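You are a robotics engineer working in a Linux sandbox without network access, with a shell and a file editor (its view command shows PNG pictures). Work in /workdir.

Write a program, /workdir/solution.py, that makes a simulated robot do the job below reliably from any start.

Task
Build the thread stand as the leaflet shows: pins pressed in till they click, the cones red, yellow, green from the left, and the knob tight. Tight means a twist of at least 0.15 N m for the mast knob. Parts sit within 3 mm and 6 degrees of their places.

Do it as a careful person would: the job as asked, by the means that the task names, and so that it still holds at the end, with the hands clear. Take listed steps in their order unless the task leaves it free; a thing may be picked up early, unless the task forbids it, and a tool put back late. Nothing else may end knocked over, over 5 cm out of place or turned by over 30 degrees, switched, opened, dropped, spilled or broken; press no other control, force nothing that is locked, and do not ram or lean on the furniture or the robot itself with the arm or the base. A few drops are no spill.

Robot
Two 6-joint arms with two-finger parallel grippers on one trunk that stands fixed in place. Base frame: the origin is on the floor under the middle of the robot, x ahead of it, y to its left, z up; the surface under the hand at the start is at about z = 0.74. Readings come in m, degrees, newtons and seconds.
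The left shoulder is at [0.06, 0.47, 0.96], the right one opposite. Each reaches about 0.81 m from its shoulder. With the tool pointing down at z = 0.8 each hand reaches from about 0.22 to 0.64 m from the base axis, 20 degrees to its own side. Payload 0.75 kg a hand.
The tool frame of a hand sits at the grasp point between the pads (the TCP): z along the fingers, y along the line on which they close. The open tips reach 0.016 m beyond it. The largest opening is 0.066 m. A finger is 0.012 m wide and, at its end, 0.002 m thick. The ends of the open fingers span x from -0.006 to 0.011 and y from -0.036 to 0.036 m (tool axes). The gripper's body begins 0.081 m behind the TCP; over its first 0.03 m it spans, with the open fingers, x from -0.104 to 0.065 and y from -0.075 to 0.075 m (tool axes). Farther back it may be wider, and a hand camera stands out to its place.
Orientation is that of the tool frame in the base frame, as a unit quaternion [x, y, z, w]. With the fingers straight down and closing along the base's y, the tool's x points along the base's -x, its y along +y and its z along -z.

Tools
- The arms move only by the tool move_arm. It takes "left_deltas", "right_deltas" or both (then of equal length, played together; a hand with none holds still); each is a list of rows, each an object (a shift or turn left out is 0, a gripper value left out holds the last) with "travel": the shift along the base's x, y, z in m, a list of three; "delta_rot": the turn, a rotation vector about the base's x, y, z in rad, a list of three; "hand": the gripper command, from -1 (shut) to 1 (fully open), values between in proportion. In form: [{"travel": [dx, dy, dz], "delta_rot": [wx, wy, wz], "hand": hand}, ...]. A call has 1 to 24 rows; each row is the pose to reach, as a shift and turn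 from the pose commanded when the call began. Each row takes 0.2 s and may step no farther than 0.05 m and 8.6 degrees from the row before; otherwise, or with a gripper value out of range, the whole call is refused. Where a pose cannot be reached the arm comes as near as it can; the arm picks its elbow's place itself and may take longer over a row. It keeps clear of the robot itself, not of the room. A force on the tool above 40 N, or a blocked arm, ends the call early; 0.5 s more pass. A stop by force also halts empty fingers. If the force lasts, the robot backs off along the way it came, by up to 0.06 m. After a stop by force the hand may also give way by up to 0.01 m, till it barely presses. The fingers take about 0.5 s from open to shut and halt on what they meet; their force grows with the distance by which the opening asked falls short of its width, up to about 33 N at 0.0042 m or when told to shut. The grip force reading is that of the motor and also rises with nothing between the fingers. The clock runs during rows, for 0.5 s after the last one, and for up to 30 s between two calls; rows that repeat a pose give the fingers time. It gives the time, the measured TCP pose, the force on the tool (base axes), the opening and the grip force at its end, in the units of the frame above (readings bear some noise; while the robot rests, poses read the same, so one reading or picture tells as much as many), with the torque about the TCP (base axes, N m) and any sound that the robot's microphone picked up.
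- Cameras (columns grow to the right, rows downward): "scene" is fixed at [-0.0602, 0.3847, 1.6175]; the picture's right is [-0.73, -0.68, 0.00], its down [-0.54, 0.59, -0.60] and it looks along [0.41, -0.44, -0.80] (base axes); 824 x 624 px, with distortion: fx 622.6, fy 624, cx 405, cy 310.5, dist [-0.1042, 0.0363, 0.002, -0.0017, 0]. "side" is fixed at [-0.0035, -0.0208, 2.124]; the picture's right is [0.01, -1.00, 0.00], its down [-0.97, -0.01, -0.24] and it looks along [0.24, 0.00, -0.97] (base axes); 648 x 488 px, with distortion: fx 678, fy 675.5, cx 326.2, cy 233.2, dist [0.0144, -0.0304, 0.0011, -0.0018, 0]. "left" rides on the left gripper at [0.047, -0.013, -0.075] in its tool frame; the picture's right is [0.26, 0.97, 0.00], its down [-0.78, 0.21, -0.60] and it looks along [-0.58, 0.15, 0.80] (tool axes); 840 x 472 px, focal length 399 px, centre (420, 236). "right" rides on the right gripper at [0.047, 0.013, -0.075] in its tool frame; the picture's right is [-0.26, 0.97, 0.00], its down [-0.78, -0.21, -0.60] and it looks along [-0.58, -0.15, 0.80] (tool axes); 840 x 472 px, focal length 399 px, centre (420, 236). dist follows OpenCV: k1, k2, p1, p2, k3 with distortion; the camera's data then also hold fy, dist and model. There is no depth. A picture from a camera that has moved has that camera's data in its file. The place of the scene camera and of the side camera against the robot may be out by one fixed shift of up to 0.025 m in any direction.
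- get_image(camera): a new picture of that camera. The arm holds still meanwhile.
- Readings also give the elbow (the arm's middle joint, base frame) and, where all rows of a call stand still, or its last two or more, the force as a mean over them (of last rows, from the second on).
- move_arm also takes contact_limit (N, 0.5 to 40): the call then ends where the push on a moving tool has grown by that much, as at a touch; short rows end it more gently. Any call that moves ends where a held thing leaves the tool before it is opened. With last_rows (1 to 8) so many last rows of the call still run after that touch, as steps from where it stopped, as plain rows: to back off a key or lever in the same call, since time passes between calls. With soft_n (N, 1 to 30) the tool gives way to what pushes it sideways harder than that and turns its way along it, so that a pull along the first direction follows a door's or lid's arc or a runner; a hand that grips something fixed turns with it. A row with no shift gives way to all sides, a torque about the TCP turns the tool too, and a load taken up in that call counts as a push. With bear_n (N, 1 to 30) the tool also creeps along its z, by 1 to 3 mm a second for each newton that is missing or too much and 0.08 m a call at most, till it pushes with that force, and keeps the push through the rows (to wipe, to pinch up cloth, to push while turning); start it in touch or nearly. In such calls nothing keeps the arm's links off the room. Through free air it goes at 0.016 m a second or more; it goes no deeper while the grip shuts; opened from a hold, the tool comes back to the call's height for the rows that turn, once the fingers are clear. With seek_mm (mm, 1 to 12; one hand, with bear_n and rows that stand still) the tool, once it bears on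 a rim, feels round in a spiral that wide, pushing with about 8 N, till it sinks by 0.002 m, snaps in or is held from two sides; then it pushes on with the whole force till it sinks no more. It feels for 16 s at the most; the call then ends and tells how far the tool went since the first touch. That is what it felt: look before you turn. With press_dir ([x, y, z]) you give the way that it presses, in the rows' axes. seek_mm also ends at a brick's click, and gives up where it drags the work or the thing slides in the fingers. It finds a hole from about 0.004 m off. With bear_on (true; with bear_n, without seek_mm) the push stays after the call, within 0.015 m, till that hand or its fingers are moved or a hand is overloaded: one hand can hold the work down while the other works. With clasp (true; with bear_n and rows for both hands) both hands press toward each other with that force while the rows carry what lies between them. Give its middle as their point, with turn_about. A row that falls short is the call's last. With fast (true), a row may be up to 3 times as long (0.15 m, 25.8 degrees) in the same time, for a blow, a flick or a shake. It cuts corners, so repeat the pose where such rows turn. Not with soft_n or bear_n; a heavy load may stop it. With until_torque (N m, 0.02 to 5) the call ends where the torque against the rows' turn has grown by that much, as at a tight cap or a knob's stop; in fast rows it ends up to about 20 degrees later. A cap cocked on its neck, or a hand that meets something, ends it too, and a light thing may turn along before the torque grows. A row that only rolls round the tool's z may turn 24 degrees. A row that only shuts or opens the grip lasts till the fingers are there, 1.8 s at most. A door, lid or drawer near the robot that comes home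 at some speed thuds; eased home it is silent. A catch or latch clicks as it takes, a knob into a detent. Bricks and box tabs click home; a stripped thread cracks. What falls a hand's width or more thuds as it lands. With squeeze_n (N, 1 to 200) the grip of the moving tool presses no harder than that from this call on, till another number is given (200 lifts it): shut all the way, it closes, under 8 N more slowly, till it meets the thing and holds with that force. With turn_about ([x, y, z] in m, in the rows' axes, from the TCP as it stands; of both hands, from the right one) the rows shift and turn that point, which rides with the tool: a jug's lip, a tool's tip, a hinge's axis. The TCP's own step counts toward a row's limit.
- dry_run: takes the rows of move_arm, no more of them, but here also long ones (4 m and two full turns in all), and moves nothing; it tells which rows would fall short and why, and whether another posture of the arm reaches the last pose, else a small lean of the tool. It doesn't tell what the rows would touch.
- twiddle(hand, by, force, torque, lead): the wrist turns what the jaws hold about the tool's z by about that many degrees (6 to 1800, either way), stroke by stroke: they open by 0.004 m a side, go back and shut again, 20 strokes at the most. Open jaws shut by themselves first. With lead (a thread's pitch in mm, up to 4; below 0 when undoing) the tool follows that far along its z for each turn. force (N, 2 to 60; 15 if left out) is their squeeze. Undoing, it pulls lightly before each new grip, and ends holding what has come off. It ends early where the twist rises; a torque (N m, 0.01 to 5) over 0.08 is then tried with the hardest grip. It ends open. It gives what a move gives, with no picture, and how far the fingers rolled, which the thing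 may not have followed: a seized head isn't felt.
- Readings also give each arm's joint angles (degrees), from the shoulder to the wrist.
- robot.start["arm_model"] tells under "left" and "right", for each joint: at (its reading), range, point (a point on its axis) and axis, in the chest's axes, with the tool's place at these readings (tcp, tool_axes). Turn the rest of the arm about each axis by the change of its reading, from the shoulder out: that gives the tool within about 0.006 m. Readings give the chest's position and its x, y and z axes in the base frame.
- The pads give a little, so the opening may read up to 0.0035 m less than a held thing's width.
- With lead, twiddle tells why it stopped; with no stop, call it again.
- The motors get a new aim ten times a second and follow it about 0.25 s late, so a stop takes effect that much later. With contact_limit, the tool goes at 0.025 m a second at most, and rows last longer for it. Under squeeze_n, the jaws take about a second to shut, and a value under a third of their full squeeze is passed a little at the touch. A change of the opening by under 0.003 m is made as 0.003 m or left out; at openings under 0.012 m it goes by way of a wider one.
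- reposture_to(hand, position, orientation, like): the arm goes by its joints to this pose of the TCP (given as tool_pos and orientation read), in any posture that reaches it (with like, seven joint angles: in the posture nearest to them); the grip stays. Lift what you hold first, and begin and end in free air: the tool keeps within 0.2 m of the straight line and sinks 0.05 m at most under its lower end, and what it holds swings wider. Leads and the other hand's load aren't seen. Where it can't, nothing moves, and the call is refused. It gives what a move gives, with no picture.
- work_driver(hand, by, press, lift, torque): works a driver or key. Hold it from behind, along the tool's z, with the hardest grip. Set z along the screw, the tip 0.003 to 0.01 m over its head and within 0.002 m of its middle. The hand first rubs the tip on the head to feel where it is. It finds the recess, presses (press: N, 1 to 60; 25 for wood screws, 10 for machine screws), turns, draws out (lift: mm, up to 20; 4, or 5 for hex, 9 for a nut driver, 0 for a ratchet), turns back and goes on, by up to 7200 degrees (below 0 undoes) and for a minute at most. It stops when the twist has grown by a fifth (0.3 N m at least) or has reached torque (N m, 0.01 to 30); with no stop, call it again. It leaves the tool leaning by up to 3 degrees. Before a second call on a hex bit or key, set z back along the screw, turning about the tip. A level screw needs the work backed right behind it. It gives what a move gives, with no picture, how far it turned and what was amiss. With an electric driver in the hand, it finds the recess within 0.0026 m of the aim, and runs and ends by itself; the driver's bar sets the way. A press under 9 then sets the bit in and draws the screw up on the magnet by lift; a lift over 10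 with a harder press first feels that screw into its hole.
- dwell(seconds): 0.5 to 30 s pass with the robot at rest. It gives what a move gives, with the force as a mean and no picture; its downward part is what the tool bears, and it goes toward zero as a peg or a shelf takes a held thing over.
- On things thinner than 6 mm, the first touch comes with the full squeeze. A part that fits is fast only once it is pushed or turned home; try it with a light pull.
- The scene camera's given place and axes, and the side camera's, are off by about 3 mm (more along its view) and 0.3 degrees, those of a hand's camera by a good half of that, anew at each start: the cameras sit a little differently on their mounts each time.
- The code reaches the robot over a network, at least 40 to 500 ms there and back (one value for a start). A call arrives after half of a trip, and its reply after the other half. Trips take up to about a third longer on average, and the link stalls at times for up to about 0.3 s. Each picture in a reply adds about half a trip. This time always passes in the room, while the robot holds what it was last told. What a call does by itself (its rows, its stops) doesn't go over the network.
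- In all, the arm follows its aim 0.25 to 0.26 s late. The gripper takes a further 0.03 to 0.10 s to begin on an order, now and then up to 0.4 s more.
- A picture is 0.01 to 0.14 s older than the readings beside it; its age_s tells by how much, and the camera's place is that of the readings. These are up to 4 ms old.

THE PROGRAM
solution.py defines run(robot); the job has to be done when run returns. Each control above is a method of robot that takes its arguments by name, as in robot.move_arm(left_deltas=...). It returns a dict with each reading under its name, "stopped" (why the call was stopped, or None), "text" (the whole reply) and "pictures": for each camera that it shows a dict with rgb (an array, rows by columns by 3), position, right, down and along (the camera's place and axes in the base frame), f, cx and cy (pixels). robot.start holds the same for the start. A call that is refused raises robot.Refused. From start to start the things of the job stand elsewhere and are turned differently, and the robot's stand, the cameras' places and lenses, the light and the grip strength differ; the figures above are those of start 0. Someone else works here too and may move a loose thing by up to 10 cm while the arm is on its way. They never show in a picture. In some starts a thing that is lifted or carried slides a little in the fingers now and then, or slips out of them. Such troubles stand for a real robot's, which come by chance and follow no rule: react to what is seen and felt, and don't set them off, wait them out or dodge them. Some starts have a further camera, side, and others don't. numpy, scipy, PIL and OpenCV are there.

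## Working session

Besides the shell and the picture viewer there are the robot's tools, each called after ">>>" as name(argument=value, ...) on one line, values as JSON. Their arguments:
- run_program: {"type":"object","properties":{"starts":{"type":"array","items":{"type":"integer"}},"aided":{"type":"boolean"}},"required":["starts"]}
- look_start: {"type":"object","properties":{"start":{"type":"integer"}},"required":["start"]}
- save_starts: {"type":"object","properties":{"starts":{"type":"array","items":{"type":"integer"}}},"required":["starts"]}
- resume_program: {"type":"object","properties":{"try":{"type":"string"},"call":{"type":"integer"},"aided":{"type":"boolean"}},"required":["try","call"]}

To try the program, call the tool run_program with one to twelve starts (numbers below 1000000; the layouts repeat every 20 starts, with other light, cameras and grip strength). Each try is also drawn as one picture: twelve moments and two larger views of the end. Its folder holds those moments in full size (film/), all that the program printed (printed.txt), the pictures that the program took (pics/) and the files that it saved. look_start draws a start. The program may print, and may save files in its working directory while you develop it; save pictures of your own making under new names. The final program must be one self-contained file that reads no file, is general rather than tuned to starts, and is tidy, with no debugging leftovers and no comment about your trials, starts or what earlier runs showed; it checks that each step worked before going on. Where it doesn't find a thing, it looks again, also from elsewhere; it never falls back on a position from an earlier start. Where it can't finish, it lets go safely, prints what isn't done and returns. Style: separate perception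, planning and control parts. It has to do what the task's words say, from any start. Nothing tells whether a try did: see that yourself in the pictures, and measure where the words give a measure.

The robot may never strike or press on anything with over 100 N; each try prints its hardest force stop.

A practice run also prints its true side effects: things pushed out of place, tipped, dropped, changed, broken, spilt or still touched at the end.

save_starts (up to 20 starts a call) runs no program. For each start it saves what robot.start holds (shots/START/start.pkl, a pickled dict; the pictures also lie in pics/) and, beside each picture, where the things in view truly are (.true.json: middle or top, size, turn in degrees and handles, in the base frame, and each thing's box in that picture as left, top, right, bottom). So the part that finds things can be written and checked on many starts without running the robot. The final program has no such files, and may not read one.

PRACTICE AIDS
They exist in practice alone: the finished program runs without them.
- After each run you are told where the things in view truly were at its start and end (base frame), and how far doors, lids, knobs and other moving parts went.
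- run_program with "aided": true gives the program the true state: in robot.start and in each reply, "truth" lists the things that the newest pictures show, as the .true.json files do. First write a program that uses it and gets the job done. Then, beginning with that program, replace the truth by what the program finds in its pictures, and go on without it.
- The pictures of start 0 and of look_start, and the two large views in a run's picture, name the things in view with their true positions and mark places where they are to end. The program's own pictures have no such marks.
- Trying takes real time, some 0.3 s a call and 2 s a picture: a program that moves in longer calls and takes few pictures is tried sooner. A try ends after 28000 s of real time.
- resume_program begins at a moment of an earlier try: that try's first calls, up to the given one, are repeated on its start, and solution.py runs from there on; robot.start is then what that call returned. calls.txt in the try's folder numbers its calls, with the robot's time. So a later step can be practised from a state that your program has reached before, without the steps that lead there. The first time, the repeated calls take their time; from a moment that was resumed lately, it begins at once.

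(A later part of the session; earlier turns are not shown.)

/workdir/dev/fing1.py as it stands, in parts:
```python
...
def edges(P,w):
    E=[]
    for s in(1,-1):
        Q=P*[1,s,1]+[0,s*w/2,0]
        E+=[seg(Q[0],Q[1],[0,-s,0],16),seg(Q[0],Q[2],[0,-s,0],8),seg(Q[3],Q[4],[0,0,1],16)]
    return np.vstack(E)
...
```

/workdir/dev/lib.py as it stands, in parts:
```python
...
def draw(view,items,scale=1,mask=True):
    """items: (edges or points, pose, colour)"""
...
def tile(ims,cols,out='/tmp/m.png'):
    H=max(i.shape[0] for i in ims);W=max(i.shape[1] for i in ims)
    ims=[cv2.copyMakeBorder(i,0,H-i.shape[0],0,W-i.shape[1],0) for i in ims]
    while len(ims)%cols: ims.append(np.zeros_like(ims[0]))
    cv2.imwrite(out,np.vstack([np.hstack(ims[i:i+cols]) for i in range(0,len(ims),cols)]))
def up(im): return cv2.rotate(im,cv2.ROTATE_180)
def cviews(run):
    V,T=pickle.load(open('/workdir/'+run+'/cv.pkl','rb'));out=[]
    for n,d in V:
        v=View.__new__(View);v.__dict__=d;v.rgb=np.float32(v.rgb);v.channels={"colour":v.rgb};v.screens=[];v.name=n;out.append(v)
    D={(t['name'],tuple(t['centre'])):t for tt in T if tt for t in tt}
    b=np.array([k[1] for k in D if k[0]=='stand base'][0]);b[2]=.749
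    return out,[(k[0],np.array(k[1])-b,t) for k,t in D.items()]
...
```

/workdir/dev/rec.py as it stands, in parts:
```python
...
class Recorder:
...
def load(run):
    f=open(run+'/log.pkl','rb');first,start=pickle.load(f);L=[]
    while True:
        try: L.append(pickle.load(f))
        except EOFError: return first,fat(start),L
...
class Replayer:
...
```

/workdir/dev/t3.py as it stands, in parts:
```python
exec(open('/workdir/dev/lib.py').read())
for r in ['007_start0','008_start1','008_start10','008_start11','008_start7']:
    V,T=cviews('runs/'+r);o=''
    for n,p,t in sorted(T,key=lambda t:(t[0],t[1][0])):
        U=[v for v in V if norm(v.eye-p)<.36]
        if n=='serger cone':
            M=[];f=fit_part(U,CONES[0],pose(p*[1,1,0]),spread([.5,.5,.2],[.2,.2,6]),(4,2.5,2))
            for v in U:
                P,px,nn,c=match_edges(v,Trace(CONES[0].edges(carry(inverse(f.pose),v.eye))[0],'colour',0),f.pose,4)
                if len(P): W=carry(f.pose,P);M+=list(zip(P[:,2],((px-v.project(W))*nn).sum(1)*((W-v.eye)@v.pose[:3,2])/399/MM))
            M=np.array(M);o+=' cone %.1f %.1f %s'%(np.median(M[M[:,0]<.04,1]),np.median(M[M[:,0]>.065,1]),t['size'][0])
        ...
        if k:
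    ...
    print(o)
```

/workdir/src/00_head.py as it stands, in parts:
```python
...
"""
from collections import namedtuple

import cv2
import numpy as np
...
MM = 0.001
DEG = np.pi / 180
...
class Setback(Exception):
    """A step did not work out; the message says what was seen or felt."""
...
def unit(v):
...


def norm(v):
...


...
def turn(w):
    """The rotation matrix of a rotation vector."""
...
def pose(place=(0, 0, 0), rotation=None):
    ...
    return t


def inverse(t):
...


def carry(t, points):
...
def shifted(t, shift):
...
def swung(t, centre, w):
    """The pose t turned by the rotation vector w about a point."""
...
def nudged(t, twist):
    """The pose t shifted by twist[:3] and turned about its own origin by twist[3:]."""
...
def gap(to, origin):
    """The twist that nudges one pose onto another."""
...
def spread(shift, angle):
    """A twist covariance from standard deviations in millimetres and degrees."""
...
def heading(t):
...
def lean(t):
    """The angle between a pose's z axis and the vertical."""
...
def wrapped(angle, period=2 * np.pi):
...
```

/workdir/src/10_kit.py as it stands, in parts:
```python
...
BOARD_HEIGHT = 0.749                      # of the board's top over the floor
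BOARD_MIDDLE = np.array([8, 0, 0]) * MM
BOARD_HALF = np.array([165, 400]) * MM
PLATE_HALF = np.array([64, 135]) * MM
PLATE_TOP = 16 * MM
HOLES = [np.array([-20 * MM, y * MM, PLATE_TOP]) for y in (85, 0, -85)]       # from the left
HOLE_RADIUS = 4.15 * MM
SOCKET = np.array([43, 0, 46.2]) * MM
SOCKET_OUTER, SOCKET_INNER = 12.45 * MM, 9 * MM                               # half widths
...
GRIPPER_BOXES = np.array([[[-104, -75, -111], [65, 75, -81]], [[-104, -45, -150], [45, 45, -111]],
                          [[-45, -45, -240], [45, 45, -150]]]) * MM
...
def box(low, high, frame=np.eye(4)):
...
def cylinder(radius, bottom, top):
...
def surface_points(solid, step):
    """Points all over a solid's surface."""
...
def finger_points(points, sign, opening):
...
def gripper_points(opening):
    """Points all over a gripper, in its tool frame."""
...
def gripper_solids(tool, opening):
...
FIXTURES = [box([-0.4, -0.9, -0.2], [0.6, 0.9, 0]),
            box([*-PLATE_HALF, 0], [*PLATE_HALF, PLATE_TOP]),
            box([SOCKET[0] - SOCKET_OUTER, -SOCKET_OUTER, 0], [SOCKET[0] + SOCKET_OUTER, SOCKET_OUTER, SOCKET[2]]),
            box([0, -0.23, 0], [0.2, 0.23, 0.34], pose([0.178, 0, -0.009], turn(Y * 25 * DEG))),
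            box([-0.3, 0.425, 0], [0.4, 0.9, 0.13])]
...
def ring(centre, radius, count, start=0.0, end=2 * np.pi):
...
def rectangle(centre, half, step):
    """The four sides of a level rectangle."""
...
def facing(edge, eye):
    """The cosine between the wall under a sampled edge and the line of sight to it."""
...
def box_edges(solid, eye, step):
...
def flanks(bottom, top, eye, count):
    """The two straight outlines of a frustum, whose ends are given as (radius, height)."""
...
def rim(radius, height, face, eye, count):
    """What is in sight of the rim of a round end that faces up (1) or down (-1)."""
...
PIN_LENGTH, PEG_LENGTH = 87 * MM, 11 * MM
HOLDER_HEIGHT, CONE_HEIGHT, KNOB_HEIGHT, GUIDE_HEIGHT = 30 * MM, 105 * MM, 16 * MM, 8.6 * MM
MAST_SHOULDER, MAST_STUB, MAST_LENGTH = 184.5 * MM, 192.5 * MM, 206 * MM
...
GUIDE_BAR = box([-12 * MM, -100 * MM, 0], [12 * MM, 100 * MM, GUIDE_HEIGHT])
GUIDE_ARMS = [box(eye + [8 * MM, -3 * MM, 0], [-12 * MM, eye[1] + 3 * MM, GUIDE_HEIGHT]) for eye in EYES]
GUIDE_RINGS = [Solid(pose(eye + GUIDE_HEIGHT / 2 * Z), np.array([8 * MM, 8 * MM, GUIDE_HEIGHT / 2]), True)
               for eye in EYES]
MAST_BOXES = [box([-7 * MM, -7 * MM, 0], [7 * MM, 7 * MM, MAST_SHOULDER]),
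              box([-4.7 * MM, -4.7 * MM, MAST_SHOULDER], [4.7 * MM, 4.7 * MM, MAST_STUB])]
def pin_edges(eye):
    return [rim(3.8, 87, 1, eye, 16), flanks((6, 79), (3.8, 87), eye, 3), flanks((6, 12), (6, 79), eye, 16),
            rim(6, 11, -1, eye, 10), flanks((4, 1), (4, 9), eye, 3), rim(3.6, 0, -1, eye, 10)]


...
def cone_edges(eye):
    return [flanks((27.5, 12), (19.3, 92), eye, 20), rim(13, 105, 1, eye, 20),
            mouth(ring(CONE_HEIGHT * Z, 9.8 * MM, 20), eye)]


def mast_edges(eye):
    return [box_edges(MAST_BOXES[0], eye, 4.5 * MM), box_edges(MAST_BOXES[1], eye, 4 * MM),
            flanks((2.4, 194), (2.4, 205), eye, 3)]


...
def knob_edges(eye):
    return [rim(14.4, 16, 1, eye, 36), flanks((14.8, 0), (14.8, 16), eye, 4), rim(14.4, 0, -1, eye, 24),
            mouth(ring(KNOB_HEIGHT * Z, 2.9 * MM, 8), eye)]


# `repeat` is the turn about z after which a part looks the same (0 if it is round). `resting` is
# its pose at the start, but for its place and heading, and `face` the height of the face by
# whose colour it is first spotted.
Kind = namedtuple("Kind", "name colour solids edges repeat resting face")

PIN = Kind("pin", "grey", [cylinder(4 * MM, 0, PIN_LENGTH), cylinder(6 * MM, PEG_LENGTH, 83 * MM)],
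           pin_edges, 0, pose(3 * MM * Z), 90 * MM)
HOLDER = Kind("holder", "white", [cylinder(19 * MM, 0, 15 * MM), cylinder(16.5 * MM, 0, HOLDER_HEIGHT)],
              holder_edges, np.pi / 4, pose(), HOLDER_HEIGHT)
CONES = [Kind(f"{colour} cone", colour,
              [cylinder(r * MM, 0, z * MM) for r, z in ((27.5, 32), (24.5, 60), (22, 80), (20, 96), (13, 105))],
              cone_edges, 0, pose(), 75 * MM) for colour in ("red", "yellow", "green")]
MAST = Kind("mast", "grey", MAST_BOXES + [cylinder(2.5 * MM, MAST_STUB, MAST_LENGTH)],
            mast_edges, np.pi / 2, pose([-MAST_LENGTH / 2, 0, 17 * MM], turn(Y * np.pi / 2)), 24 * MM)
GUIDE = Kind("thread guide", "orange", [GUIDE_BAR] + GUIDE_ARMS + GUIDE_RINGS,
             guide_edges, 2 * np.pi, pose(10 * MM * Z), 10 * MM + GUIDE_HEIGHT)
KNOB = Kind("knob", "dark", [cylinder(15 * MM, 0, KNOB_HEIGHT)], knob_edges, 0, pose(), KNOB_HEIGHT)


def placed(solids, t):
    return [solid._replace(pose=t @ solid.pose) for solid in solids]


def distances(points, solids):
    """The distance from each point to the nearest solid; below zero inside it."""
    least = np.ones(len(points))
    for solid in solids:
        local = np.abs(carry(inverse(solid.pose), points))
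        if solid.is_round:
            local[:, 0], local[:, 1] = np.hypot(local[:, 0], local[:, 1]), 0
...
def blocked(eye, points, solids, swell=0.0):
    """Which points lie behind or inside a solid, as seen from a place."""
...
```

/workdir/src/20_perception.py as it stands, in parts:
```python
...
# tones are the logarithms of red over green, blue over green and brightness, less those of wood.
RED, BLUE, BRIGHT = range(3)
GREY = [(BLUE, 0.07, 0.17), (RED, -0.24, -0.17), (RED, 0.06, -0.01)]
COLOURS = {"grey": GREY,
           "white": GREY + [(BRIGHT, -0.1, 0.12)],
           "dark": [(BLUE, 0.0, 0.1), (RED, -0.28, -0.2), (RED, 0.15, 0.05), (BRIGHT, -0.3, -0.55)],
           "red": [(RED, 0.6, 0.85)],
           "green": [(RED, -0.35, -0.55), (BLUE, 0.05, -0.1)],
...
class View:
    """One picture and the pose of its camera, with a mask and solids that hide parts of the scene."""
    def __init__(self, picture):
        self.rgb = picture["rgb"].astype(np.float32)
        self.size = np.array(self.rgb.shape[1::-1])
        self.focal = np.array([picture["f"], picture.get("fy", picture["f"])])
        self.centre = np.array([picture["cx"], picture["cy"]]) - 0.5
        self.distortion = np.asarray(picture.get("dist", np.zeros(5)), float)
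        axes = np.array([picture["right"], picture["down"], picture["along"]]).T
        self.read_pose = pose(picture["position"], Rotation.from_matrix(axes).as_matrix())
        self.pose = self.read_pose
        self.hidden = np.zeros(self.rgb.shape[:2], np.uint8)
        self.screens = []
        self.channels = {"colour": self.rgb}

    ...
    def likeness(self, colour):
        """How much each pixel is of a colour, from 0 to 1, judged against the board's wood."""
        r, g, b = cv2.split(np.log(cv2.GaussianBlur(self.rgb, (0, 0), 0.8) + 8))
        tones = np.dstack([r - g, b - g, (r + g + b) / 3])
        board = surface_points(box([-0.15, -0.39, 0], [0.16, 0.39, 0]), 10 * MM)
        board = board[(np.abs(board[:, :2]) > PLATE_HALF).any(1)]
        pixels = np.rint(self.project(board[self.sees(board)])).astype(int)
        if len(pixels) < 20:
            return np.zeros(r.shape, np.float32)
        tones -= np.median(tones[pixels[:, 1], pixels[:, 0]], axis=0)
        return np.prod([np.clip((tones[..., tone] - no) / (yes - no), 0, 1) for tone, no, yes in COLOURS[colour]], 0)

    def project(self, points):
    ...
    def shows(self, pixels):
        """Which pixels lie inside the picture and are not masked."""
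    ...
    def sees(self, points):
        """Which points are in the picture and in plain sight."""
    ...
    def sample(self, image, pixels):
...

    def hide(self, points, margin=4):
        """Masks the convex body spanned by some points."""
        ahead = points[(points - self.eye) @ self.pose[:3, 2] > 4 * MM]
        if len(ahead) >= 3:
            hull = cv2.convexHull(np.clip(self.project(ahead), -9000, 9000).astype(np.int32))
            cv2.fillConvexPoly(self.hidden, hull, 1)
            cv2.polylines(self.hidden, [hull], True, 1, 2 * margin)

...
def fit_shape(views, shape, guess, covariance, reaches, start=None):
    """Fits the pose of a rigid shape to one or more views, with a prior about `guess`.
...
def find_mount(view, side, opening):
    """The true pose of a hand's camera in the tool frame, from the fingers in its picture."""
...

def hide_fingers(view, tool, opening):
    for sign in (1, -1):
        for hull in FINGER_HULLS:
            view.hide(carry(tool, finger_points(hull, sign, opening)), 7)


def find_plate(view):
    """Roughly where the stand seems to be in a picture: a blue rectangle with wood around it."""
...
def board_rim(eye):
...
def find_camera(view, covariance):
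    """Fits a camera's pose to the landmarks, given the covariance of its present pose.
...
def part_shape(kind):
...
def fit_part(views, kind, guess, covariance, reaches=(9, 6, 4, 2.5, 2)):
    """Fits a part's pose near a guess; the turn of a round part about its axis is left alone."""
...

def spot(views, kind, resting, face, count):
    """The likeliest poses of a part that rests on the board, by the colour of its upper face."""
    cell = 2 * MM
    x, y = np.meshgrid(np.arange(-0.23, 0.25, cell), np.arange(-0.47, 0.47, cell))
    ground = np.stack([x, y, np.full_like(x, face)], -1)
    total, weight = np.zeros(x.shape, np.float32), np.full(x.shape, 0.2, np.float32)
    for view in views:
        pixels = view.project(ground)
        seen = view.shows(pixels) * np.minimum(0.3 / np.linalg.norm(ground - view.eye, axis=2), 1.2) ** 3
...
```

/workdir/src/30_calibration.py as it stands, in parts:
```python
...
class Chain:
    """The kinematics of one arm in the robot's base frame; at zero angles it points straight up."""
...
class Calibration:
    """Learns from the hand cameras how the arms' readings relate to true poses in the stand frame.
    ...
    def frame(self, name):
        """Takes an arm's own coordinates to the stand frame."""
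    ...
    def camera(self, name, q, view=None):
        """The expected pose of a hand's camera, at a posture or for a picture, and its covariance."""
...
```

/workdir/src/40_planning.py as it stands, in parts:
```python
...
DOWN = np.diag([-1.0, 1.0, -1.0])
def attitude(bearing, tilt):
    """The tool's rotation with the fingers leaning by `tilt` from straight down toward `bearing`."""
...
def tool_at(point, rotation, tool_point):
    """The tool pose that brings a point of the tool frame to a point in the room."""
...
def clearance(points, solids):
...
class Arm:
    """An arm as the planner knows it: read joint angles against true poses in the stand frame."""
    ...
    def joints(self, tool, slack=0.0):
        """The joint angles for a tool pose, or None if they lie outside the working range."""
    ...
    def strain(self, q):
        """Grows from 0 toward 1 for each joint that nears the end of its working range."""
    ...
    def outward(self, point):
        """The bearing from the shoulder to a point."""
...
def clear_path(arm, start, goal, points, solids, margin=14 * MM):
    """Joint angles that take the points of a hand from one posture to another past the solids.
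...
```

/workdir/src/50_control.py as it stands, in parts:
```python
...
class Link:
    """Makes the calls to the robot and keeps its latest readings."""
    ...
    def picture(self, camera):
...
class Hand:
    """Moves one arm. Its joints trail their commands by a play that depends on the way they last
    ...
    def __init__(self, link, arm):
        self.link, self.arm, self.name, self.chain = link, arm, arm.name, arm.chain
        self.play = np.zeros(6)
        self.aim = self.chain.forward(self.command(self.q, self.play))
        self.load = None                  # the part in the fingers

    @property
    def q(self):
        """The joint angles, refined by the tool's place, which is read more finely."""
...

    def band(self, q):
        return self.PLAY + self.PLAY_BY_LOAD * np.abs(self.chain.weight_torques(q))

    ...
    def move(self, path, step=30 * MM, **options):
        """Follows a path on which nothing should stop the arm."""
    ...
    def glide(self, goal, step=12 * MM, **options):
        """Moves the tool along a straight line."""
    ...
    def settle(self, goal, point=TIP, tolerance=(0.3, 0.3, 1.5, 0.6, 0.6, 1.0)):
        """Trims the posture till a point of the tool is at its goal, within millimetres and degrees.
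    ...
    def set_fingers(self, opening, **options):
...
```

```bash
cd /workdir; cat > dev/t4.py <<'E'
exec(open('/workdir/dev/lib.py').read())
S={}
for r in ['007_start0','008_start1','008_start2','008_start10','008_start11','008_start7']:
    V,T=cviews('runs/'+r)
    def groups(eye):
        plate=np.vstack(rectangle(PLATE_TOP*Z,PLATE_HALF,7*MM));side=facing(plate,eye)
        return {'plate':plate[(side<0)|(side>.12)],'holes':np.vstack([ring(h,HOLE_RADIUS,10) for h in HOLES]),'socket':np.vstack(rectangle(SOCKET,SOCKET_OUTER,5*MM)+rectangle(SOCKET,SOCKET_INNER,5*MM)),'rim':board_rim(eye)}
    for k in('plate','holes','socket','rim'):
        f=fit_shape([v for v in V if v.is_placed],lambda eye:[Trace(groups(eye)[k],'colour',0)],pose(),spread(3,.01),(3,2,2));S.setdefault(k,[]).append(f.pose[:3,3]/MM)
for k in S: print(k,np.mean(S[k],0),np.std(S[k],0))
E
python3 dev/t4.py; sed -i 's/^PLATE_TOP = 16 \* MM/PLATE_TOP = 15.2 * MM/; s/\[43, 0, 46.2\]/[43, 0, 45.5]/' src/10_kit.py; python3 dev/mkviews.py runs/007_start0 runs/008_start{1,2,10,11,7} | cut -c1-70; python3 dev/t3.py;python3 dev/t4.py
```

```text
plate [-0.14  0.03  0.29] [0.05 0.04 0.13]
holes [-0.18  0.02  0.46] [0.06 0.05 0.12]
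socket [-0.1   0.    0.23] [0.08 0.04 0.11]
rim [ 0.22 -0.01 -0.04] [0.07 0.19 0.09]
runs/007_start0 stand [ 4.23  3.32 -0.05] ('l', array([-0.57,  0.99,  
   chi [ 9  6  1 13  1  4  1 23 12  4  9  5  2  7  4  6]
runs/008_start1 stand [-3.06 -2.06 -0.39] ('l', array([-3.08, -1.03,  
   chi [ 2  2 16  1  1  1  3  5  2  4 11  6  3  2  7  3]
runs/008_start2 stand [-4.77  3.58  0.08] ('l', array([-1.  ,  0.92, -
   chi [ 2  2  3  4  3  8  4  5  2  4  6  3  1  2  3 15]
runs/008_start10 stand [-0.03 -1.04 -0.29] ('l', array([ 1.14, -0.52, 
   chi [ 5  2  3  2  2 11  7  5 10  3  3  5  3  3  7  4  5]
runs/008_start11 stand [-0.92 -2.39 -0.16] ('l', array([ 0.89, -0.86, 
   chi [2 2 3 1 5 1 4 1 1 9 1 3 6 4 5 3]
runs/008_start7 stand [ 4.59 -0.63 -1.37] ('l', array([-0.56,  1.03,  
   chi [ 6  4 11  2  4  5  2  7  1  3 16  5  3  5  2  3  4]
 h 0.3 h 0.6 h 0.2 k 0.2 cone 0.6 1.1 0.056 cone 0.4 0.9 0.056 cone 0.6 0.8 0.056 p 3.3 p 3.4 p 3.6
 h 0.6 h 0.5 h 0.3 k 0.3 cone 0.0 0.2 0.056 cone 0.2 0.6 0.056 cone 0.2 0.6 0.056 p 3.3 p 3.5 p 3.3
 h 1.1 h 0.7 h 1.1 k 0.0 cone 0.2 0.4 0.056 cone 0.5 1.0 0.056 cone 0.4 0.9 0.056 p 2.2 p 4.3 p 3.9
 h 0.8 h 0.3 h 0.3 k -0.3 cone 0.3 0.6 0.056 cone 0.6 1.1 0.056 cone 0.3 1.0 0.056 p 2.0 p 3.0 p 3.5
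 h 1.8 h 0.5 h 1.0 k 0.2 cone 0.3 0.9 0.056 cone 0.4 1.0 0.056 cone 0.3 1.0 0.056 p 3.1 p 3.9 p 3.8
plate [-0.2  -0.    0.48] [0.05 0.09 0.1 ]
holes [-0.19  0.02  0.54] [0.05 0.08 0.14]
socket [-0.2  -0.01  0.31] [0.07 0.08 0.11]
rim [ 0.3   0.02 -0.53] [0.11 0.19 0.1 ]
```

```bash
cd /workdir; python3 - <<'E'
s=open('/workdir/src/10_kit.py').read()
s=s.replace("PLATE_TOP = 15.2 * MM","PLATE_TOP = 15.6 * MM").replace("[43, 0, 45.5]","[43, 0, 45.7]").replace("BOARD_MIDDLE = np.array([8, 0, 0]) * MM","BOARD_MIDDLE = np.array([8.2, 0, -0.6]) * MM")
s=s.replace("flanks((27.5, 12), (19.3, 92), eye, 20), rim(13, 105, 1, eye, 20)","flanks((27.9, 13), (20.3, 91), eye, 20), rim(12.8, 105, 1, eye, 20)").replace("ring(CONE_HEIGHT * Z, 9.8 * MM, 20)","ring(CONE_HEIGHT * Z, 9.7 * MM, 20)")
s=s.replace('''box_edges(MAST_BOXES[1], eye, 4 * MM),
            flanks((2.4, 194), (2.4, 205), eye, 3)]''','''box_edges(MAST_BOXES[1], eye, 2 * MM),
            flanks((2.4, 194), (2.4, 205), eye, 8)]''')
s=s.replace("rim(14.4, 0, -1, eye, 24),","rim(13.6, 0, -1, eye, 12),").replace("flanks((6, 79), (3.8, 87), eye, 3), flanks((6, 12), (6, 79), eye, 16)","flanks((6, 80), (3.8, 87), eye, 3), flanks((6, 12), (6, 80), eye, 16)")
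a=s.index("# `repeat` is");b=s.index("def placed(")
s=s[:a]+'''# `repeat` is the turn about z after which a part looks the same (0 if it is round).
Kind = namedtuple("Kind", "name solids edges repeat")

PIN = Kind("pin", [cylinder(4 * MM, 0, PIN_LENGTH), cylinder(6 * MM, PEG_LENGTH, 83 * MM)], pin_edges, 0)
HOLDER = Kind("holder", [cylinder(19 * MM, 0, 15 * MM), cylinder(16.5 * MM, 0, HOLDER_HEIGHT)], holder_edges, np.pi / 4)
CONE = Kind("cone", [cylinder(r * MM, 0, z * MM) for r, z in ((28, 35), (25.5, 58), (23, 80), (21, 96), (13, 105))],
            cone_edges, 0)
MAST = Kind("mast", MAST_BOXES + [cylinder(2.5 * MM, MAST_STUB, MAST_LENGTH)], mast_edges, np.pi / 2)
GUIDE = Kind("thread guide", [GUIDE_BAR] + GUIDE_ARMS + GUIDE_RINGS, guide_edges, 2 * np.pi)
KNOB = Kind("knob", [cylinder(15 * MM, 0, KNOB_HEIGHT)], knob_edges, 0)

# A way for a part to rest: its pose but for place and heading, the level cuts through it by which
# it is spotted, as (height in mm, colour, whether the colour ends there), and what it rests on.
Stance = namedtuple("Stance", "pose cuts supports")


def stances(kind, colour):
    rails = [box([-0.1, -0.03, 0], [0.1, 0.03, 10 * MM])]
    return {"pin": [Stance(pose(3.3 * MM * Z), [(90, colour, True)], [box([-0.02, -0.03, 0], [0.02, 0.03, 14 * MM])])],
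            "holder": [Stance(pose(), [(29.5, colour, True)], [])],
            "cone": [Stance(pose(), [(14, colour, False), (50, colour, False), (88, colour, False),
                                     (104.5, "black", True)], [])],
            "mast": [Stance(pose([-MAST_LENGTH / 2, 0, 17 * MM], turn(Y * np.pi / 2)),
                            [(23.5, colour, True), (19, colour, True)], rails)],
            "thread guide": [Stance(pose(10 * MM * Z), [(18, colour, True)], placed(rails, pose(rotation=turn(Z * np.pi / 2))))],
            "knob": [Stance(pose(), [(15.5, colour, True)], [])]}[kind.name]


'''+s[b:]
open('/workdir/src/10_kit.py','w').write(s)
s=open('/workdir/src/20_perception.py').read()
s=s.replace('''           "red": [(RED''','''           "black": [(BRIGHT, -1.0, -1.5), (RED, 0.8, 0.6), (RED, -0.45, -0.3)],
           "red": [(RED''')
s=s.replace("import","import")
a=s.index("def spot(")
s=s[:a]+'''def spot(views, kind, stance, count):
    """The likeliest places for a part to rest, by the colours on level cuts through it."""
    cell = 2 * MM
    x, y = np.meshgrid(np.arange(-0.23, 0.25, cell), np.arange(-0.47, 0.47, cell))
    solids = placed(kind.solids, stance.pose)
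    steps = int(np.linalg.norm(np.vstack([surface_points(s, 0.05) for s in solids])[:, :2], axis=1).max() / cell) + 8
    around = np.stack(np.meshgrid(*[np.arange(-steps, steps + 1) * cell] * 2, [0.0]), -1).reshape(-1, 3)
    oblong = kind is GUIDE or 0.1 < lean(stance.pose) < 3
    yaws = np.radians(np.arange(0, 360 if oblong else 1, 5))
    scores = np.zeros((len(yaws), *x.shape), np.float32)
    for height, colour, bordered in stance.cuts:
        level = np.stack([x, y, np.full_like(x, height * MM)], -1)
        total, weight = np.zeros(x.shape, np.float32), np.full(x.shape, 0.2, np.float32)
        for view in views:
            pixels = view.project(level)
            seen = view.shows(pixels) * np.minimum(0.3 / np.linalg.norm(level - view.eye, axis=2), 1.2) ** 3
            total += view.sample(view.likeness(colour), pixels) * seen
            weight += seen
        cut = [s for s in solids if distances(s.pose[None, :3, 3] * [1, 1, 0] + height * MM * Z, [s])[0] < 0]
        for score, yaw in zip(scores, yaws):
            beyond = distances(around @ turn(Z * yaw) + height * MM * Z, cut).reshape(2 * steps + 1, -1)
            inside, border = beyond < 0, (beyond > 4 * MM) & (beyond < 14 * MM)
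            score += cv2.filter2D(total / weight, -1, np.float32(inside / inside.sum() - bordered * border / border.sum()),
                                  borderType=cv2.BORDER_CONSTANT) / len(stance.cuts)
    best, turns = scores.max(0), yaws[scores.argmax(0)]
    places = []
    while len(places) < count and best.max() > 0.2:
        at = np.unravel_index(best.argmax(), best.shape)
        places.append(pose([x[at], y[at], 0], turn(Z * turns[at])))
        best[np.hypot(x - x[at], y - y[at]) < 12 * MM] = 0
    return places


def match(fit):
    """How well a fit is borne out: the share of its edges that were found, less for few edges."""
    return fit.found / (fit.expected + 12)


def fit_resting(views, kind, guess, shift=5):
    """Fits a part that rests on something level, trying the turns that its colours cannot tell."""
    guesses = [guess]
    if kind is HOLDER:
        guesses = [guess @ pose(rotation=turn(Z * angle)) for angle in np.radians([0, 15, 30])]
    elif kind is MAST and lean(guess) > 1:
        guesses.append(swung(guess, carry(guess, MAST_LENGTH / 2 * Z), Z * np.pi))
    return max((fit_part(views, kind, t, spread([shift, shift, 0.4], [0.3, 0.3, 6])) for t in guesses), key=match)
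'''
open('/workdir/src/20_perception.py','w').write(s)
s=open('/workdir/src/40_planning.py').read()
s+='''

# ---- grasps ---------------------------------------------------------------------------------------

PINCH = np.array([3.5, 0, 13]) * MM       # the middle of the patch with which the fingers hold

# `tool` is the tool's pose in the part's frame, `width` the part's where it is held, `opening`
# that of the fingers on their way to it, and `cost` grows as the grasp gets less sure.
Grasp = namedtuple("Grasp", "tool width opening cost")
Posture = namedtuple("Posture", "cost tool hover")
Transfer = namedtuple("Transfer", "cost hand part grasp pick place")


def grasps(kind):
    """The ways to hold a part, the surest first."""
    def family(points, bearing, tilts, width, room, best_tilt=0):
        return [Grasp(tool_at(np.array(point) * MM, attitude(bearing, tilt * DEG), PINCH), width * MM,
                      (width + room) * MM, 0.15 * i + ((abs(tilt) - best_tilt) / 25) ** 2)
                for i, point in enumerate(points) for tilt in tilts]

    leaning = [0, 8, -8, 15, -15, 22, -22, 30, -30, 38, -38]
    options = {"pin": lambda: family([(0, 0, 38), (0, 0, 52), (0, 0, 68)], 0, leaning, 12, 14),
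               "holder": lambda: family([(0, 0, 15)], 0, leaning, 33, 18),
               "cone": lambda: family([(0, 0, 78)], 0, leaning, 43, 20),
               "mast": lambda: family([(0, 0, 150), (0, 0, 165), (0, 0, 135)], 0, [45, 55, 65, 75, -45, -55, -65], 14, 14, 50),
               "thread guide": lambda: [grasp for sign in (1, -1) for way in (1, -1) for grasp in family(
                   [(0, sign * y, 4.5) for y in (24, 42, 60)], way * np.pi / 2, leaning, 24, 14)],
               "knob": lambda: family([(0, 0, 9)], 0, leaning[:7], 29, 16)}[kind.name]()
    return sorted(options, key=lambda grasp: grasp.cost)


def turns(repeat):
    return [pose(rotation=turn(Z * angle)) for angle in np.arange(0, 2 * np.pi - 1e-6, repeat or 15 * DEG)]


def best_posture(arm, tools, lift, opening, solids):
    """Of some tool poses, the one that the arm reaches best, coming down on it from `lift` above."""
    reached = []
    for tool in tools:
        low = arm.joints(tool)
        high = None if low is None else arm.joints(shifted(tool, lift * Z))
        if high is not None:
            reached.append(Posture(max(arm.strain(low), arm.strain(high)) + 0.04 * abs(low[5]), tool, high))
    points, best = gripper_points(opening), None
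    for posture in sorted(reached, key=lambda posture: posture.cost):
        if best is not None and posture.cost > best.cost:
            break
        sweep = np.vstack([carry(posture.tool, points) + height * Z for height in np.linspace(0, lift, 6)])
        floor, room = clearance(sweep, [s for s in solids if is_low(s)]), clearance(sweep, [s for s in solids if not is_low(s)])
        cost = posture.cost + 1.5 * max(1 - room / (12 * MM), 0) ** 2
        if floor > 0.5 * MM and room > 3 * MM and (best is None or cost < best.cost):
            best = posture._replace(cost=cost)
    return best


def is_low(solid):
    """Whether a solid is the bench, the plate or a rest, on which the fingers may close in."""
    return lean(solid.pose) < 0.1 and solid.pose[2, 3] + solid.half[2] < PLATE_TOP + MM and solid.half[:2].min() > 18 * MM and not solid.is_round
'''
open('/workdir/src/40_planning.py','w').write(s)
E
cat > src/70_job.py <<'E'


# ==================================================================================================
# The workplace: where things are, kept up to date by looking
# ==================================================================================================

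class Part:
    def __init__(self, kind, colour):
        self.kind, self.colour = kind, colour
        self.name = f"{colour} {kind.name}" if kind is CONE else kind.name
        self.pose = None                  # until it has been found
        self.is_fitted = False

    @property
    def place(self):
        return self.pose[:3, 3]

    @property
    def solids(self):
        return [] if self.pose is None else placed(self.kind.solids, self.pose)


class Workplace:
    """Both hands, and what has been learnt about the arms and the things on the board."""

    REST = np.radians([15, -25, 105, 0, 95, 15])
    UNSURVEYED = [box([-0.3, -0.5, 0], [0.3, 0.5, 0.12])]

    def __init__(self, robot):
        self.link = Link(robot)
        chains = {name: Chain(robot.start, name) for name in SIDES}
        mounts = {name: find_mount(View(robot.start["pictures"][name]), side, robot.start[f"{name}_width"])
                  for name, side in SIDES.items()}
        self.calibration = Calibration(chains, mounts, pose([0.4, 0, BOARD_HEIGHT]))
        self.hands = [Hand(self.link, Arm(name, self.calibration)) for name in SIDES]
        self.parts = ([Part(CONE, colour) for colour in ("red", "yellow", "green")]
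                      + [Part(GUIDE, "orange"), Part(MAST, "grey")] + [Part(HOLDER, "white") for _ in HOLES]
                      + [Part(KNOB, "dark")] + [Part(PIN, "grey") for _ in HOLES])
        self.supports = []

    def other(self, hand):
        return next(other for other in self.hands if other is not hand)

    def things(self, without=None):
        """The solids of all that is on the board or in a hand."""
        for hand in self.hands:
            if hand.load:
                hand.load.pose = hand.tool @ hand.hold
        return FIXTURES + self.supports + [s for part in self.parts if part is not without for s in part.solids]

    def obstacles(self, hand):
        other = self.other(hand)
        unsure = self.UNSURVEYED if any(part.pose is None for part in self.parts) else []
        return self.things(hand.load) + unsure + gripper_solids(other.tool, other.opening)

    def travel(self, hand, q):
        hand.move(clear_path(hand.arm, hand.q, q, hand.points(), self.obstacles(hand)), (28 if hand.load else 42) * MM)

    def rest(self, hand):
        if np.abs(hand.q - self.REST).max() > 8 * DEG:
            self.travel(hand, self.REST)

    # ---- pictures ----

    def snap(self, hand):
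        """A picture from a hand, with the camera's expected pose and that pose's covariance."""
        view, other = View(self.link.picture(hand.name)), self.other(hand)
        view.pose, covariance = self.calibration.camera(hand.name, hand.q, view)
        hide_fingers(view, view.pose @ inverse(hand.arm.mount), hand.opening)
        hide_fingers(view, other.tool, other.opening)
        view.arm_screens = [box(*corners, other.tool) for corners in GRIPPER_BOXES]
        return view, covariance

    def look(self, hand):
        """A picture from a hand; it refines the calibration if it shows enough of the landmarks."""
        view, covariance = self.snap(hand)
        view.screens = view.arm_screens + [s._replace(half=s.half + 2 * MM) for s in self.things()[len(FIXTURES):]]
        fit = find_camera(view, covariance)
        view.is_placed = fit.found > max(0.7 * fit.expected, 30)
        if view.is_placed:
            self.calibration.add(hand.name, hand.q, view, fit)
            view.pose = self.calibration.camera(hand.name, hand.q, view)[0]
        return view

    def screened(self, views, part):
        """Some views, set up so that all but one part hides what lies behind it."""
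        for view in views:
            view.screens = view.arm_screens + [s._replace(half=s.half - 0.5 * MM * is_low(s)) for s in self.things(part)]
        return views

    def vantages(self, hand, point, distance, **options):
        return vantages(hand.arm, point, distance, hand.points(), self.obstacles(hand), **options)

    # ---- the first look round ----

    def find_stand(self):
        """Looks over the bench from high up till the base plate shows, and tells which hand saw it."""
        for y in (0.05, -0.1, 0.2):
            for hand in self.hands:
                self.rest(self.other(hand))
                choice = self.vantages(hand, np.array([0, y * SIDES[hand.name], 0]), 0.33, tilts=(0, 15))
                self.travel(hand, min(choice, key=lambda v: hand.arm.strain(v.q) + norm(v.q[3:6:2]) / 4).q)
                stand = find_plate(self.snap(hand)[0])
                if stand is not None:
                    self.calibration.first_stand = self.calibration.first_stand @ stand
                    return hand
        raise Setback("the base plate is nowhere to be seen")

    def calibrate(self, hand):
        """Looks at the plate from the postures that teach most about the arm's errors."""
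        self.rest(self.other(hand))
        choice = [v for distance in (0.24, 0.31) for v in self.vantages(hand, PLATE_TOP * Z, distance)]
        good = 0

        def merit(v):
            doubt = np.linalg.slogdet(self.calibration.camera(hand.name, v.q)[1])[1] if good else -2 * norm(v.q[3:6:2])
            return doubt - 2 * hand.arm.strain(v.q) - norm(v.q - hand.q) / 2

        for _ in range(14):
            best = max(choice, key=merit)
            choice = [v for v in choice if v is not best]
            self.travel(hand, best.q)
            good += self.look(hand).is_placed
            if good == 5:
                return
        raise Setback(f"the {hand.name} camera cannot make out the base plate")

    def sweep(self, hand, aims, swing):
        """Pictures of some places on the board, taken by turns from a little left and right."""
        self.rest(self.other(hand))
        views = []
        for i, aim in enumerate(aims):
            bearing = hand.arm.outward(aim) + swing * (-1) ** i
            choice = self.vantages(hand, aim, 0.29, tilts=(-15, 0, 15, 30))
            if choice:
                best = min(choice, key=lambda v: hand.arm.strain(v.q) + abs(wrapped(heading(v.tool @ pose(rotation=DOWN)) - bearing))
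                           + 2 * lean(v.tool @ pose(rotation=DOWN)))
                self.travel(hand, best.q)
                views.append(self.look(hand))
        return views

    def recognise(self, views):
        """Finds in some views the parts whose places are not known."""
        for part in self.parts:
            if part.pose is None:
                fits = [(fit_resting(self.screened(views, part), part.kind, place @ stance.pose), stance)
                        for stance in stances(part.kind, part.colour) for place in spot(views, part.kind, stance, 4)]
                others = [s for other in self.parts for s in other.solids]
                fits = [(fit, stance) for fit, stance in fits if match(fit) > 0.45
                        and clearance(carry(fit.pose, surface_points(part.kind.solids[0], 10 * MM)), others) > -2 * MM]
                if fits:
                    fit, stance = max(fits, key=lambda found: match(found[0]))
                    part.pose = fit.pose
                    self.supports += placed(stance.supports, pose(part.place * [1, 1, 0]) if part.kind is PIN
                                            else fit.pose @ inverse(stance.pose))
                    for view in views:
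                        view.hide_for_search(part.solids)

    def survey(self):
        """Looks over the board, from other sides again if need be, till all parts have been found."""
        for swing in np.radians([20, -45, 70]):
            views = []
            for hand in self.hands:
                side = SIDES[hand.name]
                views += self.sweep(hand, [np.array([x, side * y, 0.02]) for x, y in
                                           ((-0.07, 0.19), (0.08, 0.2), (0.08, 0.33), (-0.07, 0.32))], side * swing)
            self.recognise(views)
            missing = [part.name for part in self.parts if part.pose is None]
            if not missing:
                return
        raise Setback(f"not found: {', '.join(missing)}")

    def begin(self):
        first = self.find_stand()
        self.calibrate(first)
        self.calibrate(self.other(first))
        self.survey()
E
python3 - <<'E'
s=open('/workdir/src/20_perception.py').read()
s=s.replace('''        self.screens = []
''','''        self.taken = np.zeros_like(self.hidden)           # the pixels of parts that have been recognised
        self.screens, self.arm_screens = [], []
        self.is_placed = False
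''')
s=s.replace('''    def hide(self, points, margin=4):
        """Masks the convex body spanned by some points."""''','''    def mask(self, mask, points, margin):
        """Marks in a mask the convex body spanned by some points."""''')
s=s.replace("cv2.fillConvexPoly(self.hidden, hull, 1)","cv2.fillConvexPoly(mask, hull, 1)").replace("cv2.polylines(self.hidden, [hull]","cv2.polylines(mask, [hull]")
s=s.replace("view.hide(carry(tool, finger_points(hull, sign, opening)), 7)","view.mask(view.hidden, carry(tool, finger_points(hull, sign, opening)), margin)")
s=s.replace("def hide_fingers(view, tool, opening):","def hide_fingers(view, tool, opening, margin=7):")
s=s.replace('''            seen = view.shows(pixels) * np.minimum(0.3 / np.linalg.norm(level - view.eye, axis=2), 1.2) ** 3
''','''            seen = view.shows(pixels) & (view.sample(view.taken, pixels) == 0)
            seen = seen * np.minimum(0.3 / np.linalg.norm(level - view.eye, axis=2), 1.2) ** 3
''')
s=s.replace('''        r, g, b = cv2.split(np.log(cv2.GaussianBlur(self.rgb, (0, 0), 0.8) + 8))
        tones = np.dstack([r - g, b - g, (r + g + b) / 3])
        board = surface_points(box([-0.15, -0.39, 0], [0.16, 0.39, 0]), 10 * MM)
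        board = board[(np.abs(board[:, :2]) > PLATE_HALF).any(1)]
        pixels = np.rint(self.project(board[self.sees(board)])).astype(int)
        if len(pixels) < 20:
            return np.zeros(r.shape, np.float32)
        tones -= np.median(tones[pixels[:, 1], pixels[:, 0]], axis=0)
        return''','''        if "tones" not in self.channels:
            r, g, b = cv2.split(np.log(cv2.GaussianBlur(self.rgb, (0, 0), 0.8) + 8))
            tones = np.dstack([r - g, b - g, (r + g + b) / 3])
            board = surface_points(box([-0.15, -0.39, MM], [0.16, 0.39, MM]), 10 * MM)
            board = board[(np.abs(board[:, :2]) > PLATE_HALF).any(1)]
            pixels = np.rint(self.project(board[self.sees(board)])).astype(int)
            wood = np.median(tones[pixels[:, 1], pixels[:, 0]], axis=0) if len(pixels) > 20 else USUAL_WOOD
            self.channels["tones"] = tones - np.float32(wood)
        tones = self.channels["tones"]
        return''')
s=s.replace("RED, BLUE, BRIGHT = range(3)\n","RED, BLUE, BRIGHT = range(3)\nUSUAL_WOOD = (0.1, -0.22, 5.2)\n")
open('/workdir/src/20_perception.py','w').write(s)
s=open('/workdir/src/70_job.py').read()
s=s.replace('''                        view.hide_for_search(part.solids)
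''','''                        for solid in part.solids:
                            view.mask(view.taken, surface_points(solid, 50 * MM), 2)
''').replace("hide_fingers(view, other.tool, other.opening)","hide_fingers(view, other.tool, other.opening, 3)")
open('/workdir/src/70_job.py','w').write(s)
s=open('/workdir/src/50_control.py').read()
s=s.replace('''        self.load = None                  # the part in the fingers
''','''        self.load, self.hold = None, None                 # the part in the fingers, and its pose in the tool frame
''')
s=s.replace('''    def band(self, q):''','''    def points(self):
        """Points all over the gripper and its load, in the tool frame."""
        solids = placed(self.load.kind.solids, self.hold) if self.load else []
        return np.vstack([gripper_points(self.opening)] + [surface_points(solid, 12 * MM) for solid in solids])

    def band(self, q):''')
open('/workdir/src/50_control.py','w').write(s)
E
cat > dev/t5.py <<'E'
exec(open('/workdir/dev/lib.py').read())
import time
sys.path.insert(0,'/workdir/dev');import rec
NM={'pin':'spool pin','holder':'cone holder','mast':'square mast','thread guide':'thread guide','knob':'mast knob','cone':'serger cone'}
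for r in ['007_start0','008_start1','008_start10','008_start11','008_start7']:
    V,T=cviews('runs/'+r);V=V[-8:];w=Workplace(rec.Replayer('/workdir/runs/'+r));t0=time.time()
    for v in V: v.arm_screens=[];v.taken=np.zeros_like(v.hidden)
    w.recognise(V);o=''
    for p in w.parts:
        if p.pose is None: o+=' | %s NONE'%p.name;continue
        ctr=carry(p.pose,{'mast':[0,0,.103],'thread guide':[-.0295,0,0]}.get(p.kind.name,[0,0,0]))
        e=min([(ctr-t[1])[:2] for t in T if t[0]==NM[p.kind.name]],key=norm)
        o+=' | %s %.1f %.2f'%(p.name[:3],norm(e)*1000,match(fit_resting(w.screened(V,p),p.kind,p.pose)))
    print(o,w.parts[4].pose[:3,2],'%.0fs'%(time.time()-t0))
E
python3 dev/mkviews.py runs/007_start0 runs/008_start{1,2,10,11,7} >/dev/null; python3 dev/t5.py
```

```text
 | red 0.6 0.94 | yel 0.8 0.93 | gre 0.5 0.95 | thr 0.4 0.93 | mas 0.8 0.81 | hol 0.3 0.83 | hol 0.2 0.85 | hol 0.4 0.79 | kno 0.4 0.83 | pin 0.6 0.85 | pin 0.3 0.74 | pin NONE [-0. -1.  0.] 28s
 | red 0.3 0.96 | yel 0.0 0.92 | gre 0.3 0.91 | thr 0.4 0.89 | mas 1.0 0.86 | hol 0.5 0.81 | hol 0.4 0.85 | hol 0.2 0.81 | kno 0.4 0.83 | pin 0.1 0.80 | pin 0.4 0.81 | pin NONE [ 0. -1. -0.] 22s
 | red 0.6 0.95 | yel 0.6 0.92 | gre 0.3 0.91 | thr 0.6 0.88 | mas 0.9 0.83 | hol 0.4 0.89 | hol 0.2 0.88 | hol 0.3 0.79 | kno 0.4 0.86 | pin 0.7 0.79 | pin 0.3 0.80 | pin 0.3 0.70 [ 0. -1. -0.] 22s
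 | red 0.4 0.96 | yel 0.6 0.95 | gre 0.2 0.92 | thr 0.4 0.87 | mas 0.8 0.80 | hol 0.3 0.86 | hol 0.3 0.85 | hol 0.5 0.80 | kno 0.4 0.80 | pin 0.4 0.86 | pin 0.4 0.84 | pin 0.2 0.83 [ 0. -1. -0.] 22s
 | red 0.4 0.96 | yel 0.6 0.94 | gre 0.4 0.94 | thr 0.6 0.86 | mas 0.9 0.83 | hol 0.4 0.87 | hol 0.1 0.84 | hol 0.5 0.73 | kno 0.3 0.84 | pin 0.3 0.79 | pin 0.4 0.72 | pin NONE [ 0. -1. -0.] 24s
```

```bash
cd /workdir; python3 - <<'E'
s=open('/workdir/src/40_planning.py').read()
a=s.index('def best_posture');b=s.index('def is_low')
s=s[:a]+'''def backed(tool, distance=65 * MM):
    return tool @ pose(-distance * Z)


def best_posture(arm, tools, lift, opening, solids):
    """Of some tool poses, the one that the arm reaches best; it must also be free to rise from it
    by `lift`, and to back away from it."""
    reached = []
    for tool in tools:
        ends = [tool, shifted(tool, lift * Z), backed(tool)]
        joints = list(takewhile(lambda q: q is not None, map(arm.joints, ends)))
        if len(joints) == len(ends):
            reached.append((max(map(arm.strain, joints)) + 0.04 * abs(joints[0][5]), ends))
    points, best = gripper_points(opening), None
    low, high = [s for s in solids if is_low(s)], [s for s in solids if not is_low(s)]
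    for strain, (tool, *ends) in sorted(reached, key=lambda option: option[0]):
        if best is not None and strain > best.cost:
            break
        sweep = np.vstack([carry(tool, points)] + [carry(nudged(tool, gap(end, tool) * part), points)
                                                   for end in ends for part in (0.33, 0.66, 1)])
        room = clearance(sweep, high)
        cost = strain + 1.5 * max(1 - room / (12 * MM), 0) ** 2
        if room > 3 * MM and (best is None or cost < best.cost) and clearance(sweep, low) > 0.5 * MM:
            best = Posture(cost, tool)
    return best


def plan_transfer(hand, part, goals, rise, solids, limit=np.inf):
    """The best way for a hand to take a part to one of some poses, lowering it onto that by `rise`."""
    best = None
    for grasp in grasps(part.kind):
        limit = limit if best is None else best.cost
        if grasp.cost >= limit:
            break
        place = best_posture(hand.arm, [goal @ grasp.tool for goal in goals], rise, grasp.opening, solids)
        if place is not None and grasp.cost + place.cost < limit:
            pick = best_posture(hand.arm, [part.pose @ t @ grasp.tool for t in turns(part.kind.repeat)],
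                                LIFT, grasp.opening, solids)
            if pick is not None and grasp.cost + place.cost + pick.cost < limit:
                best = Transfer(grasp.cost + place.cost + pick.cost, hand, part, grasp, pick.tool, place.tool)
    return best


'''+s[b:]
s=s.replace('"cost tool hover")','"cost tool")').replace('''holds?''','').replace('''# `tool` is the tool's''','''LIFT = 28 * MM                            # by which a part is first raised straight up

# `tool` is the tool's''').replace("hold\n\nLIFT","hold\nLIFT")
open('/workdir/src/40_planning.py','w').write(s)
s=open('/workdir/src/00_head.py').read()
s=s.replace('import namedtuple\n','import namedtuple\nfrom itertools import takewhile\n')
open('/workdir/src/00_head.py','w').write(s)
E
cat > src/80_steps.py <<'E'


# ==================================================================================================
# Handling parts
# ==================================================================================================

def choose_transfer(work, parts, goals, rise):
    """The best hand, part and grasp for bringing one of some parts to one of some poses."""
    best = None
    for part in parts:
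        for hand in sorted(work.hands, key=lambda hand: norm(hand.arm.shoulder - part.place)):
            best = plan_transfer(hand, part, goals, rise, work.things(part), np.inf if best is None else best.cost) or best
    return best


def pick(work, transfer):
    """Takes a close look at a part, grips it and lifts it."""
    hand, part, grasp = transfer.hand, transfer.part, transfer.grasp
    work.rest(work.other(hand))
    hand.set_fingers(FULL_OPENING)
    work.travel(hand, hand.arm.joints(backed(transfer.pick), 3 * DEG))
    fit = fit_part(work.screened([work.look(hand)], part), part.kind, part.pose, spread([2, 2, 0.4], [0.3, 0.3, 2]), (12, 8, 5, 3, 2))
    print("pick", part.name, hand.name, round(match(fit), 2), gap(fit.pose, part.pose)[:3] / MM)
    if match(fit) < 0.4:
        raise Setback(f"the {part.name} is no longer where it was")
    tool = fit.pose @ inverse(part.pose) @ transfer.pick
    part.pose = fit.pose
    hand.set_fingers(grasp.opening)
    hand.glide(backed(tool, 45 * MM))
    hand.settle(backed(tool, 42 * MM), tolerance=(1, 1, 3, 1, 1, 2))
    hand.glide(backed(tool, 1.5 * MM))
    hand.settle(tool, tolerance=(0.5, 0.5, 1, 0.6, 0.6, 1))
    hand.set_fingers(0)
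    hand.load, hand.hold = part, inverse(hand.tool) @ part.pose
    print("   width", hand.opening, "hold err", gap(hand.hold, inverse(grasp.tool)) / np.r_[[MM] * 3, [DEG] * 3])
    hand.glide(shifted(hand.tool, LIFT * Z), 7 * MM)


def post_watcher(work, hand, targets, tools):
    """Brings the other hand to where its camera sees some points beside a hand's working poses."""
    watcher = work.other(hand)
    watcher.set_fingers(FULL_OPENING)
    hands = [s for tool in tools for s in gripper_solids(tool, FULL_OPENING)]
    swollen = [s._replace(half=s.half + 12 * MM) for s in hands]
    screens = work.things(hand.load) + gripper_solids(tools[0], hand.opening)[:1] + gripper_solids(tools[0], hand.opening)[2:]
    middle, across = np.mean(targets, axis=0), tools[0][:3, 1]

    def merit(v):
        sight = unit(middle - v.eye)
        return (3 * np.mean(~blocked(v.eye, targets, screens)) + abs(sight @ across) - 0.5 * abs(sight[2])
                - 5 * norm(middle - v.eye) - watcher.arm.strain(v.q))

    choice = [v for distance in (0.17, 0.21, 0.26) for v in vantages(watcher.arm, middle, distance, watcher.points(),
                                                                     work.things(hand.load) + swollen, (0, 15, 30, 45))]
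    work.travel(watcher, max(choice, key=merit).q)
    return watcher
E
cat > dev/sol.py <<'E'
exec(open('/workdir/dev/lib.py').read())
import rec,os,time
KINDS={k.name:k for k in(PIN,HOLDER,CONE,MAST,GUIDE,KNOB)}
class Pk(pickle.Pickler):
    def persistent_id(s,o): return o.name if isinstance(o,Kind) else 'robot' if isinstance(o,(rec.Recorder,rec.Replayer)) else None
def save(obj,robot):
    if isinstance(robot,rec.Recorder): Pk(open(f'ck{robot.n}.pkl','wb')).dump(obj);print('[ck %d]'%robot.n)
def restore(path,robot):
    u=pickle.Unpickler(open(path,'rb'));u.persistent_load=lambda k:robot if k=='robot' else KINDS[k];return u.load()
def resume(robot):
    """dev/resume.txt: run and call"""
    a=open('/workdir/dev/resume.txt').read().split()
    if robot.start['time_s']==0 if 'time_s' in robot.start else False: return rec.Recorder(robot),None
    r=rec.Recorder(robot,int(a[1]));return r,restore(f'/workdir/runs/{a[0]}/ck{a[1]}.pkl',r)
U6=np.r_[[MM]*3,[DEG]*3]
def truth(r,name,near=None):
    T=[t for t in r.get('truth',[]) if t['name']==name];return T
E
cat > dev/exp.py <<'E'
import sys;sys.path.insert(0,'/workdir/dev')
from sol import *
def run(robot):
    robot,st=resume(robot)
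    w=Workplace(robot);w.begin();save(w,robot)
    goal=pose(HOLES[2]-PEG_LENGTH*Z);t0=time.time()
    tr=choose_transfer(w,[p for p in w.parts if p.kind is PIN],[goal@t for t in turns(0)],25*MM)
    h=tr.hand;print(tr.cost,h.name,tr.grasp.cost,tr.part.place,h.arm.joints(tr.pick)/DEG,h.arm.joints(tr.place)/DEG,time.time()-t0)
    pick(w,tr);save((w,tr),robot)
    hover=shifted(tr.place,25*MM*Z);w.travel(h,h.arm.joints(hover,3*DEG))
    o=post_watcher(w,h,np.array([HOLES[2]+Z*z*MM for z in(1,15,25,35)]),[hover,tr.place,backed(tr.place)])
    V=w.screened([w.look(h),w.look(o)],tr.part);g=h.tool@h.hold
    f=fit_part(V,PIN,g,spread(2,2));print(match(f),gap(f.pose,g)/U6,[v.is_placed for v in V])
    tile([up(draw(v,[(part_shape(PIN)(carry(inverse(f.pose),v.eye))[0].edges,f.pose,(0,0,255))])) for v in V],2,'v.png')
    h.hold=inverse(h.tool)@f.pose;save((w,tr),robot)
E
echo "x 0" > dev/resume.txt
```

```text
(no output)
```

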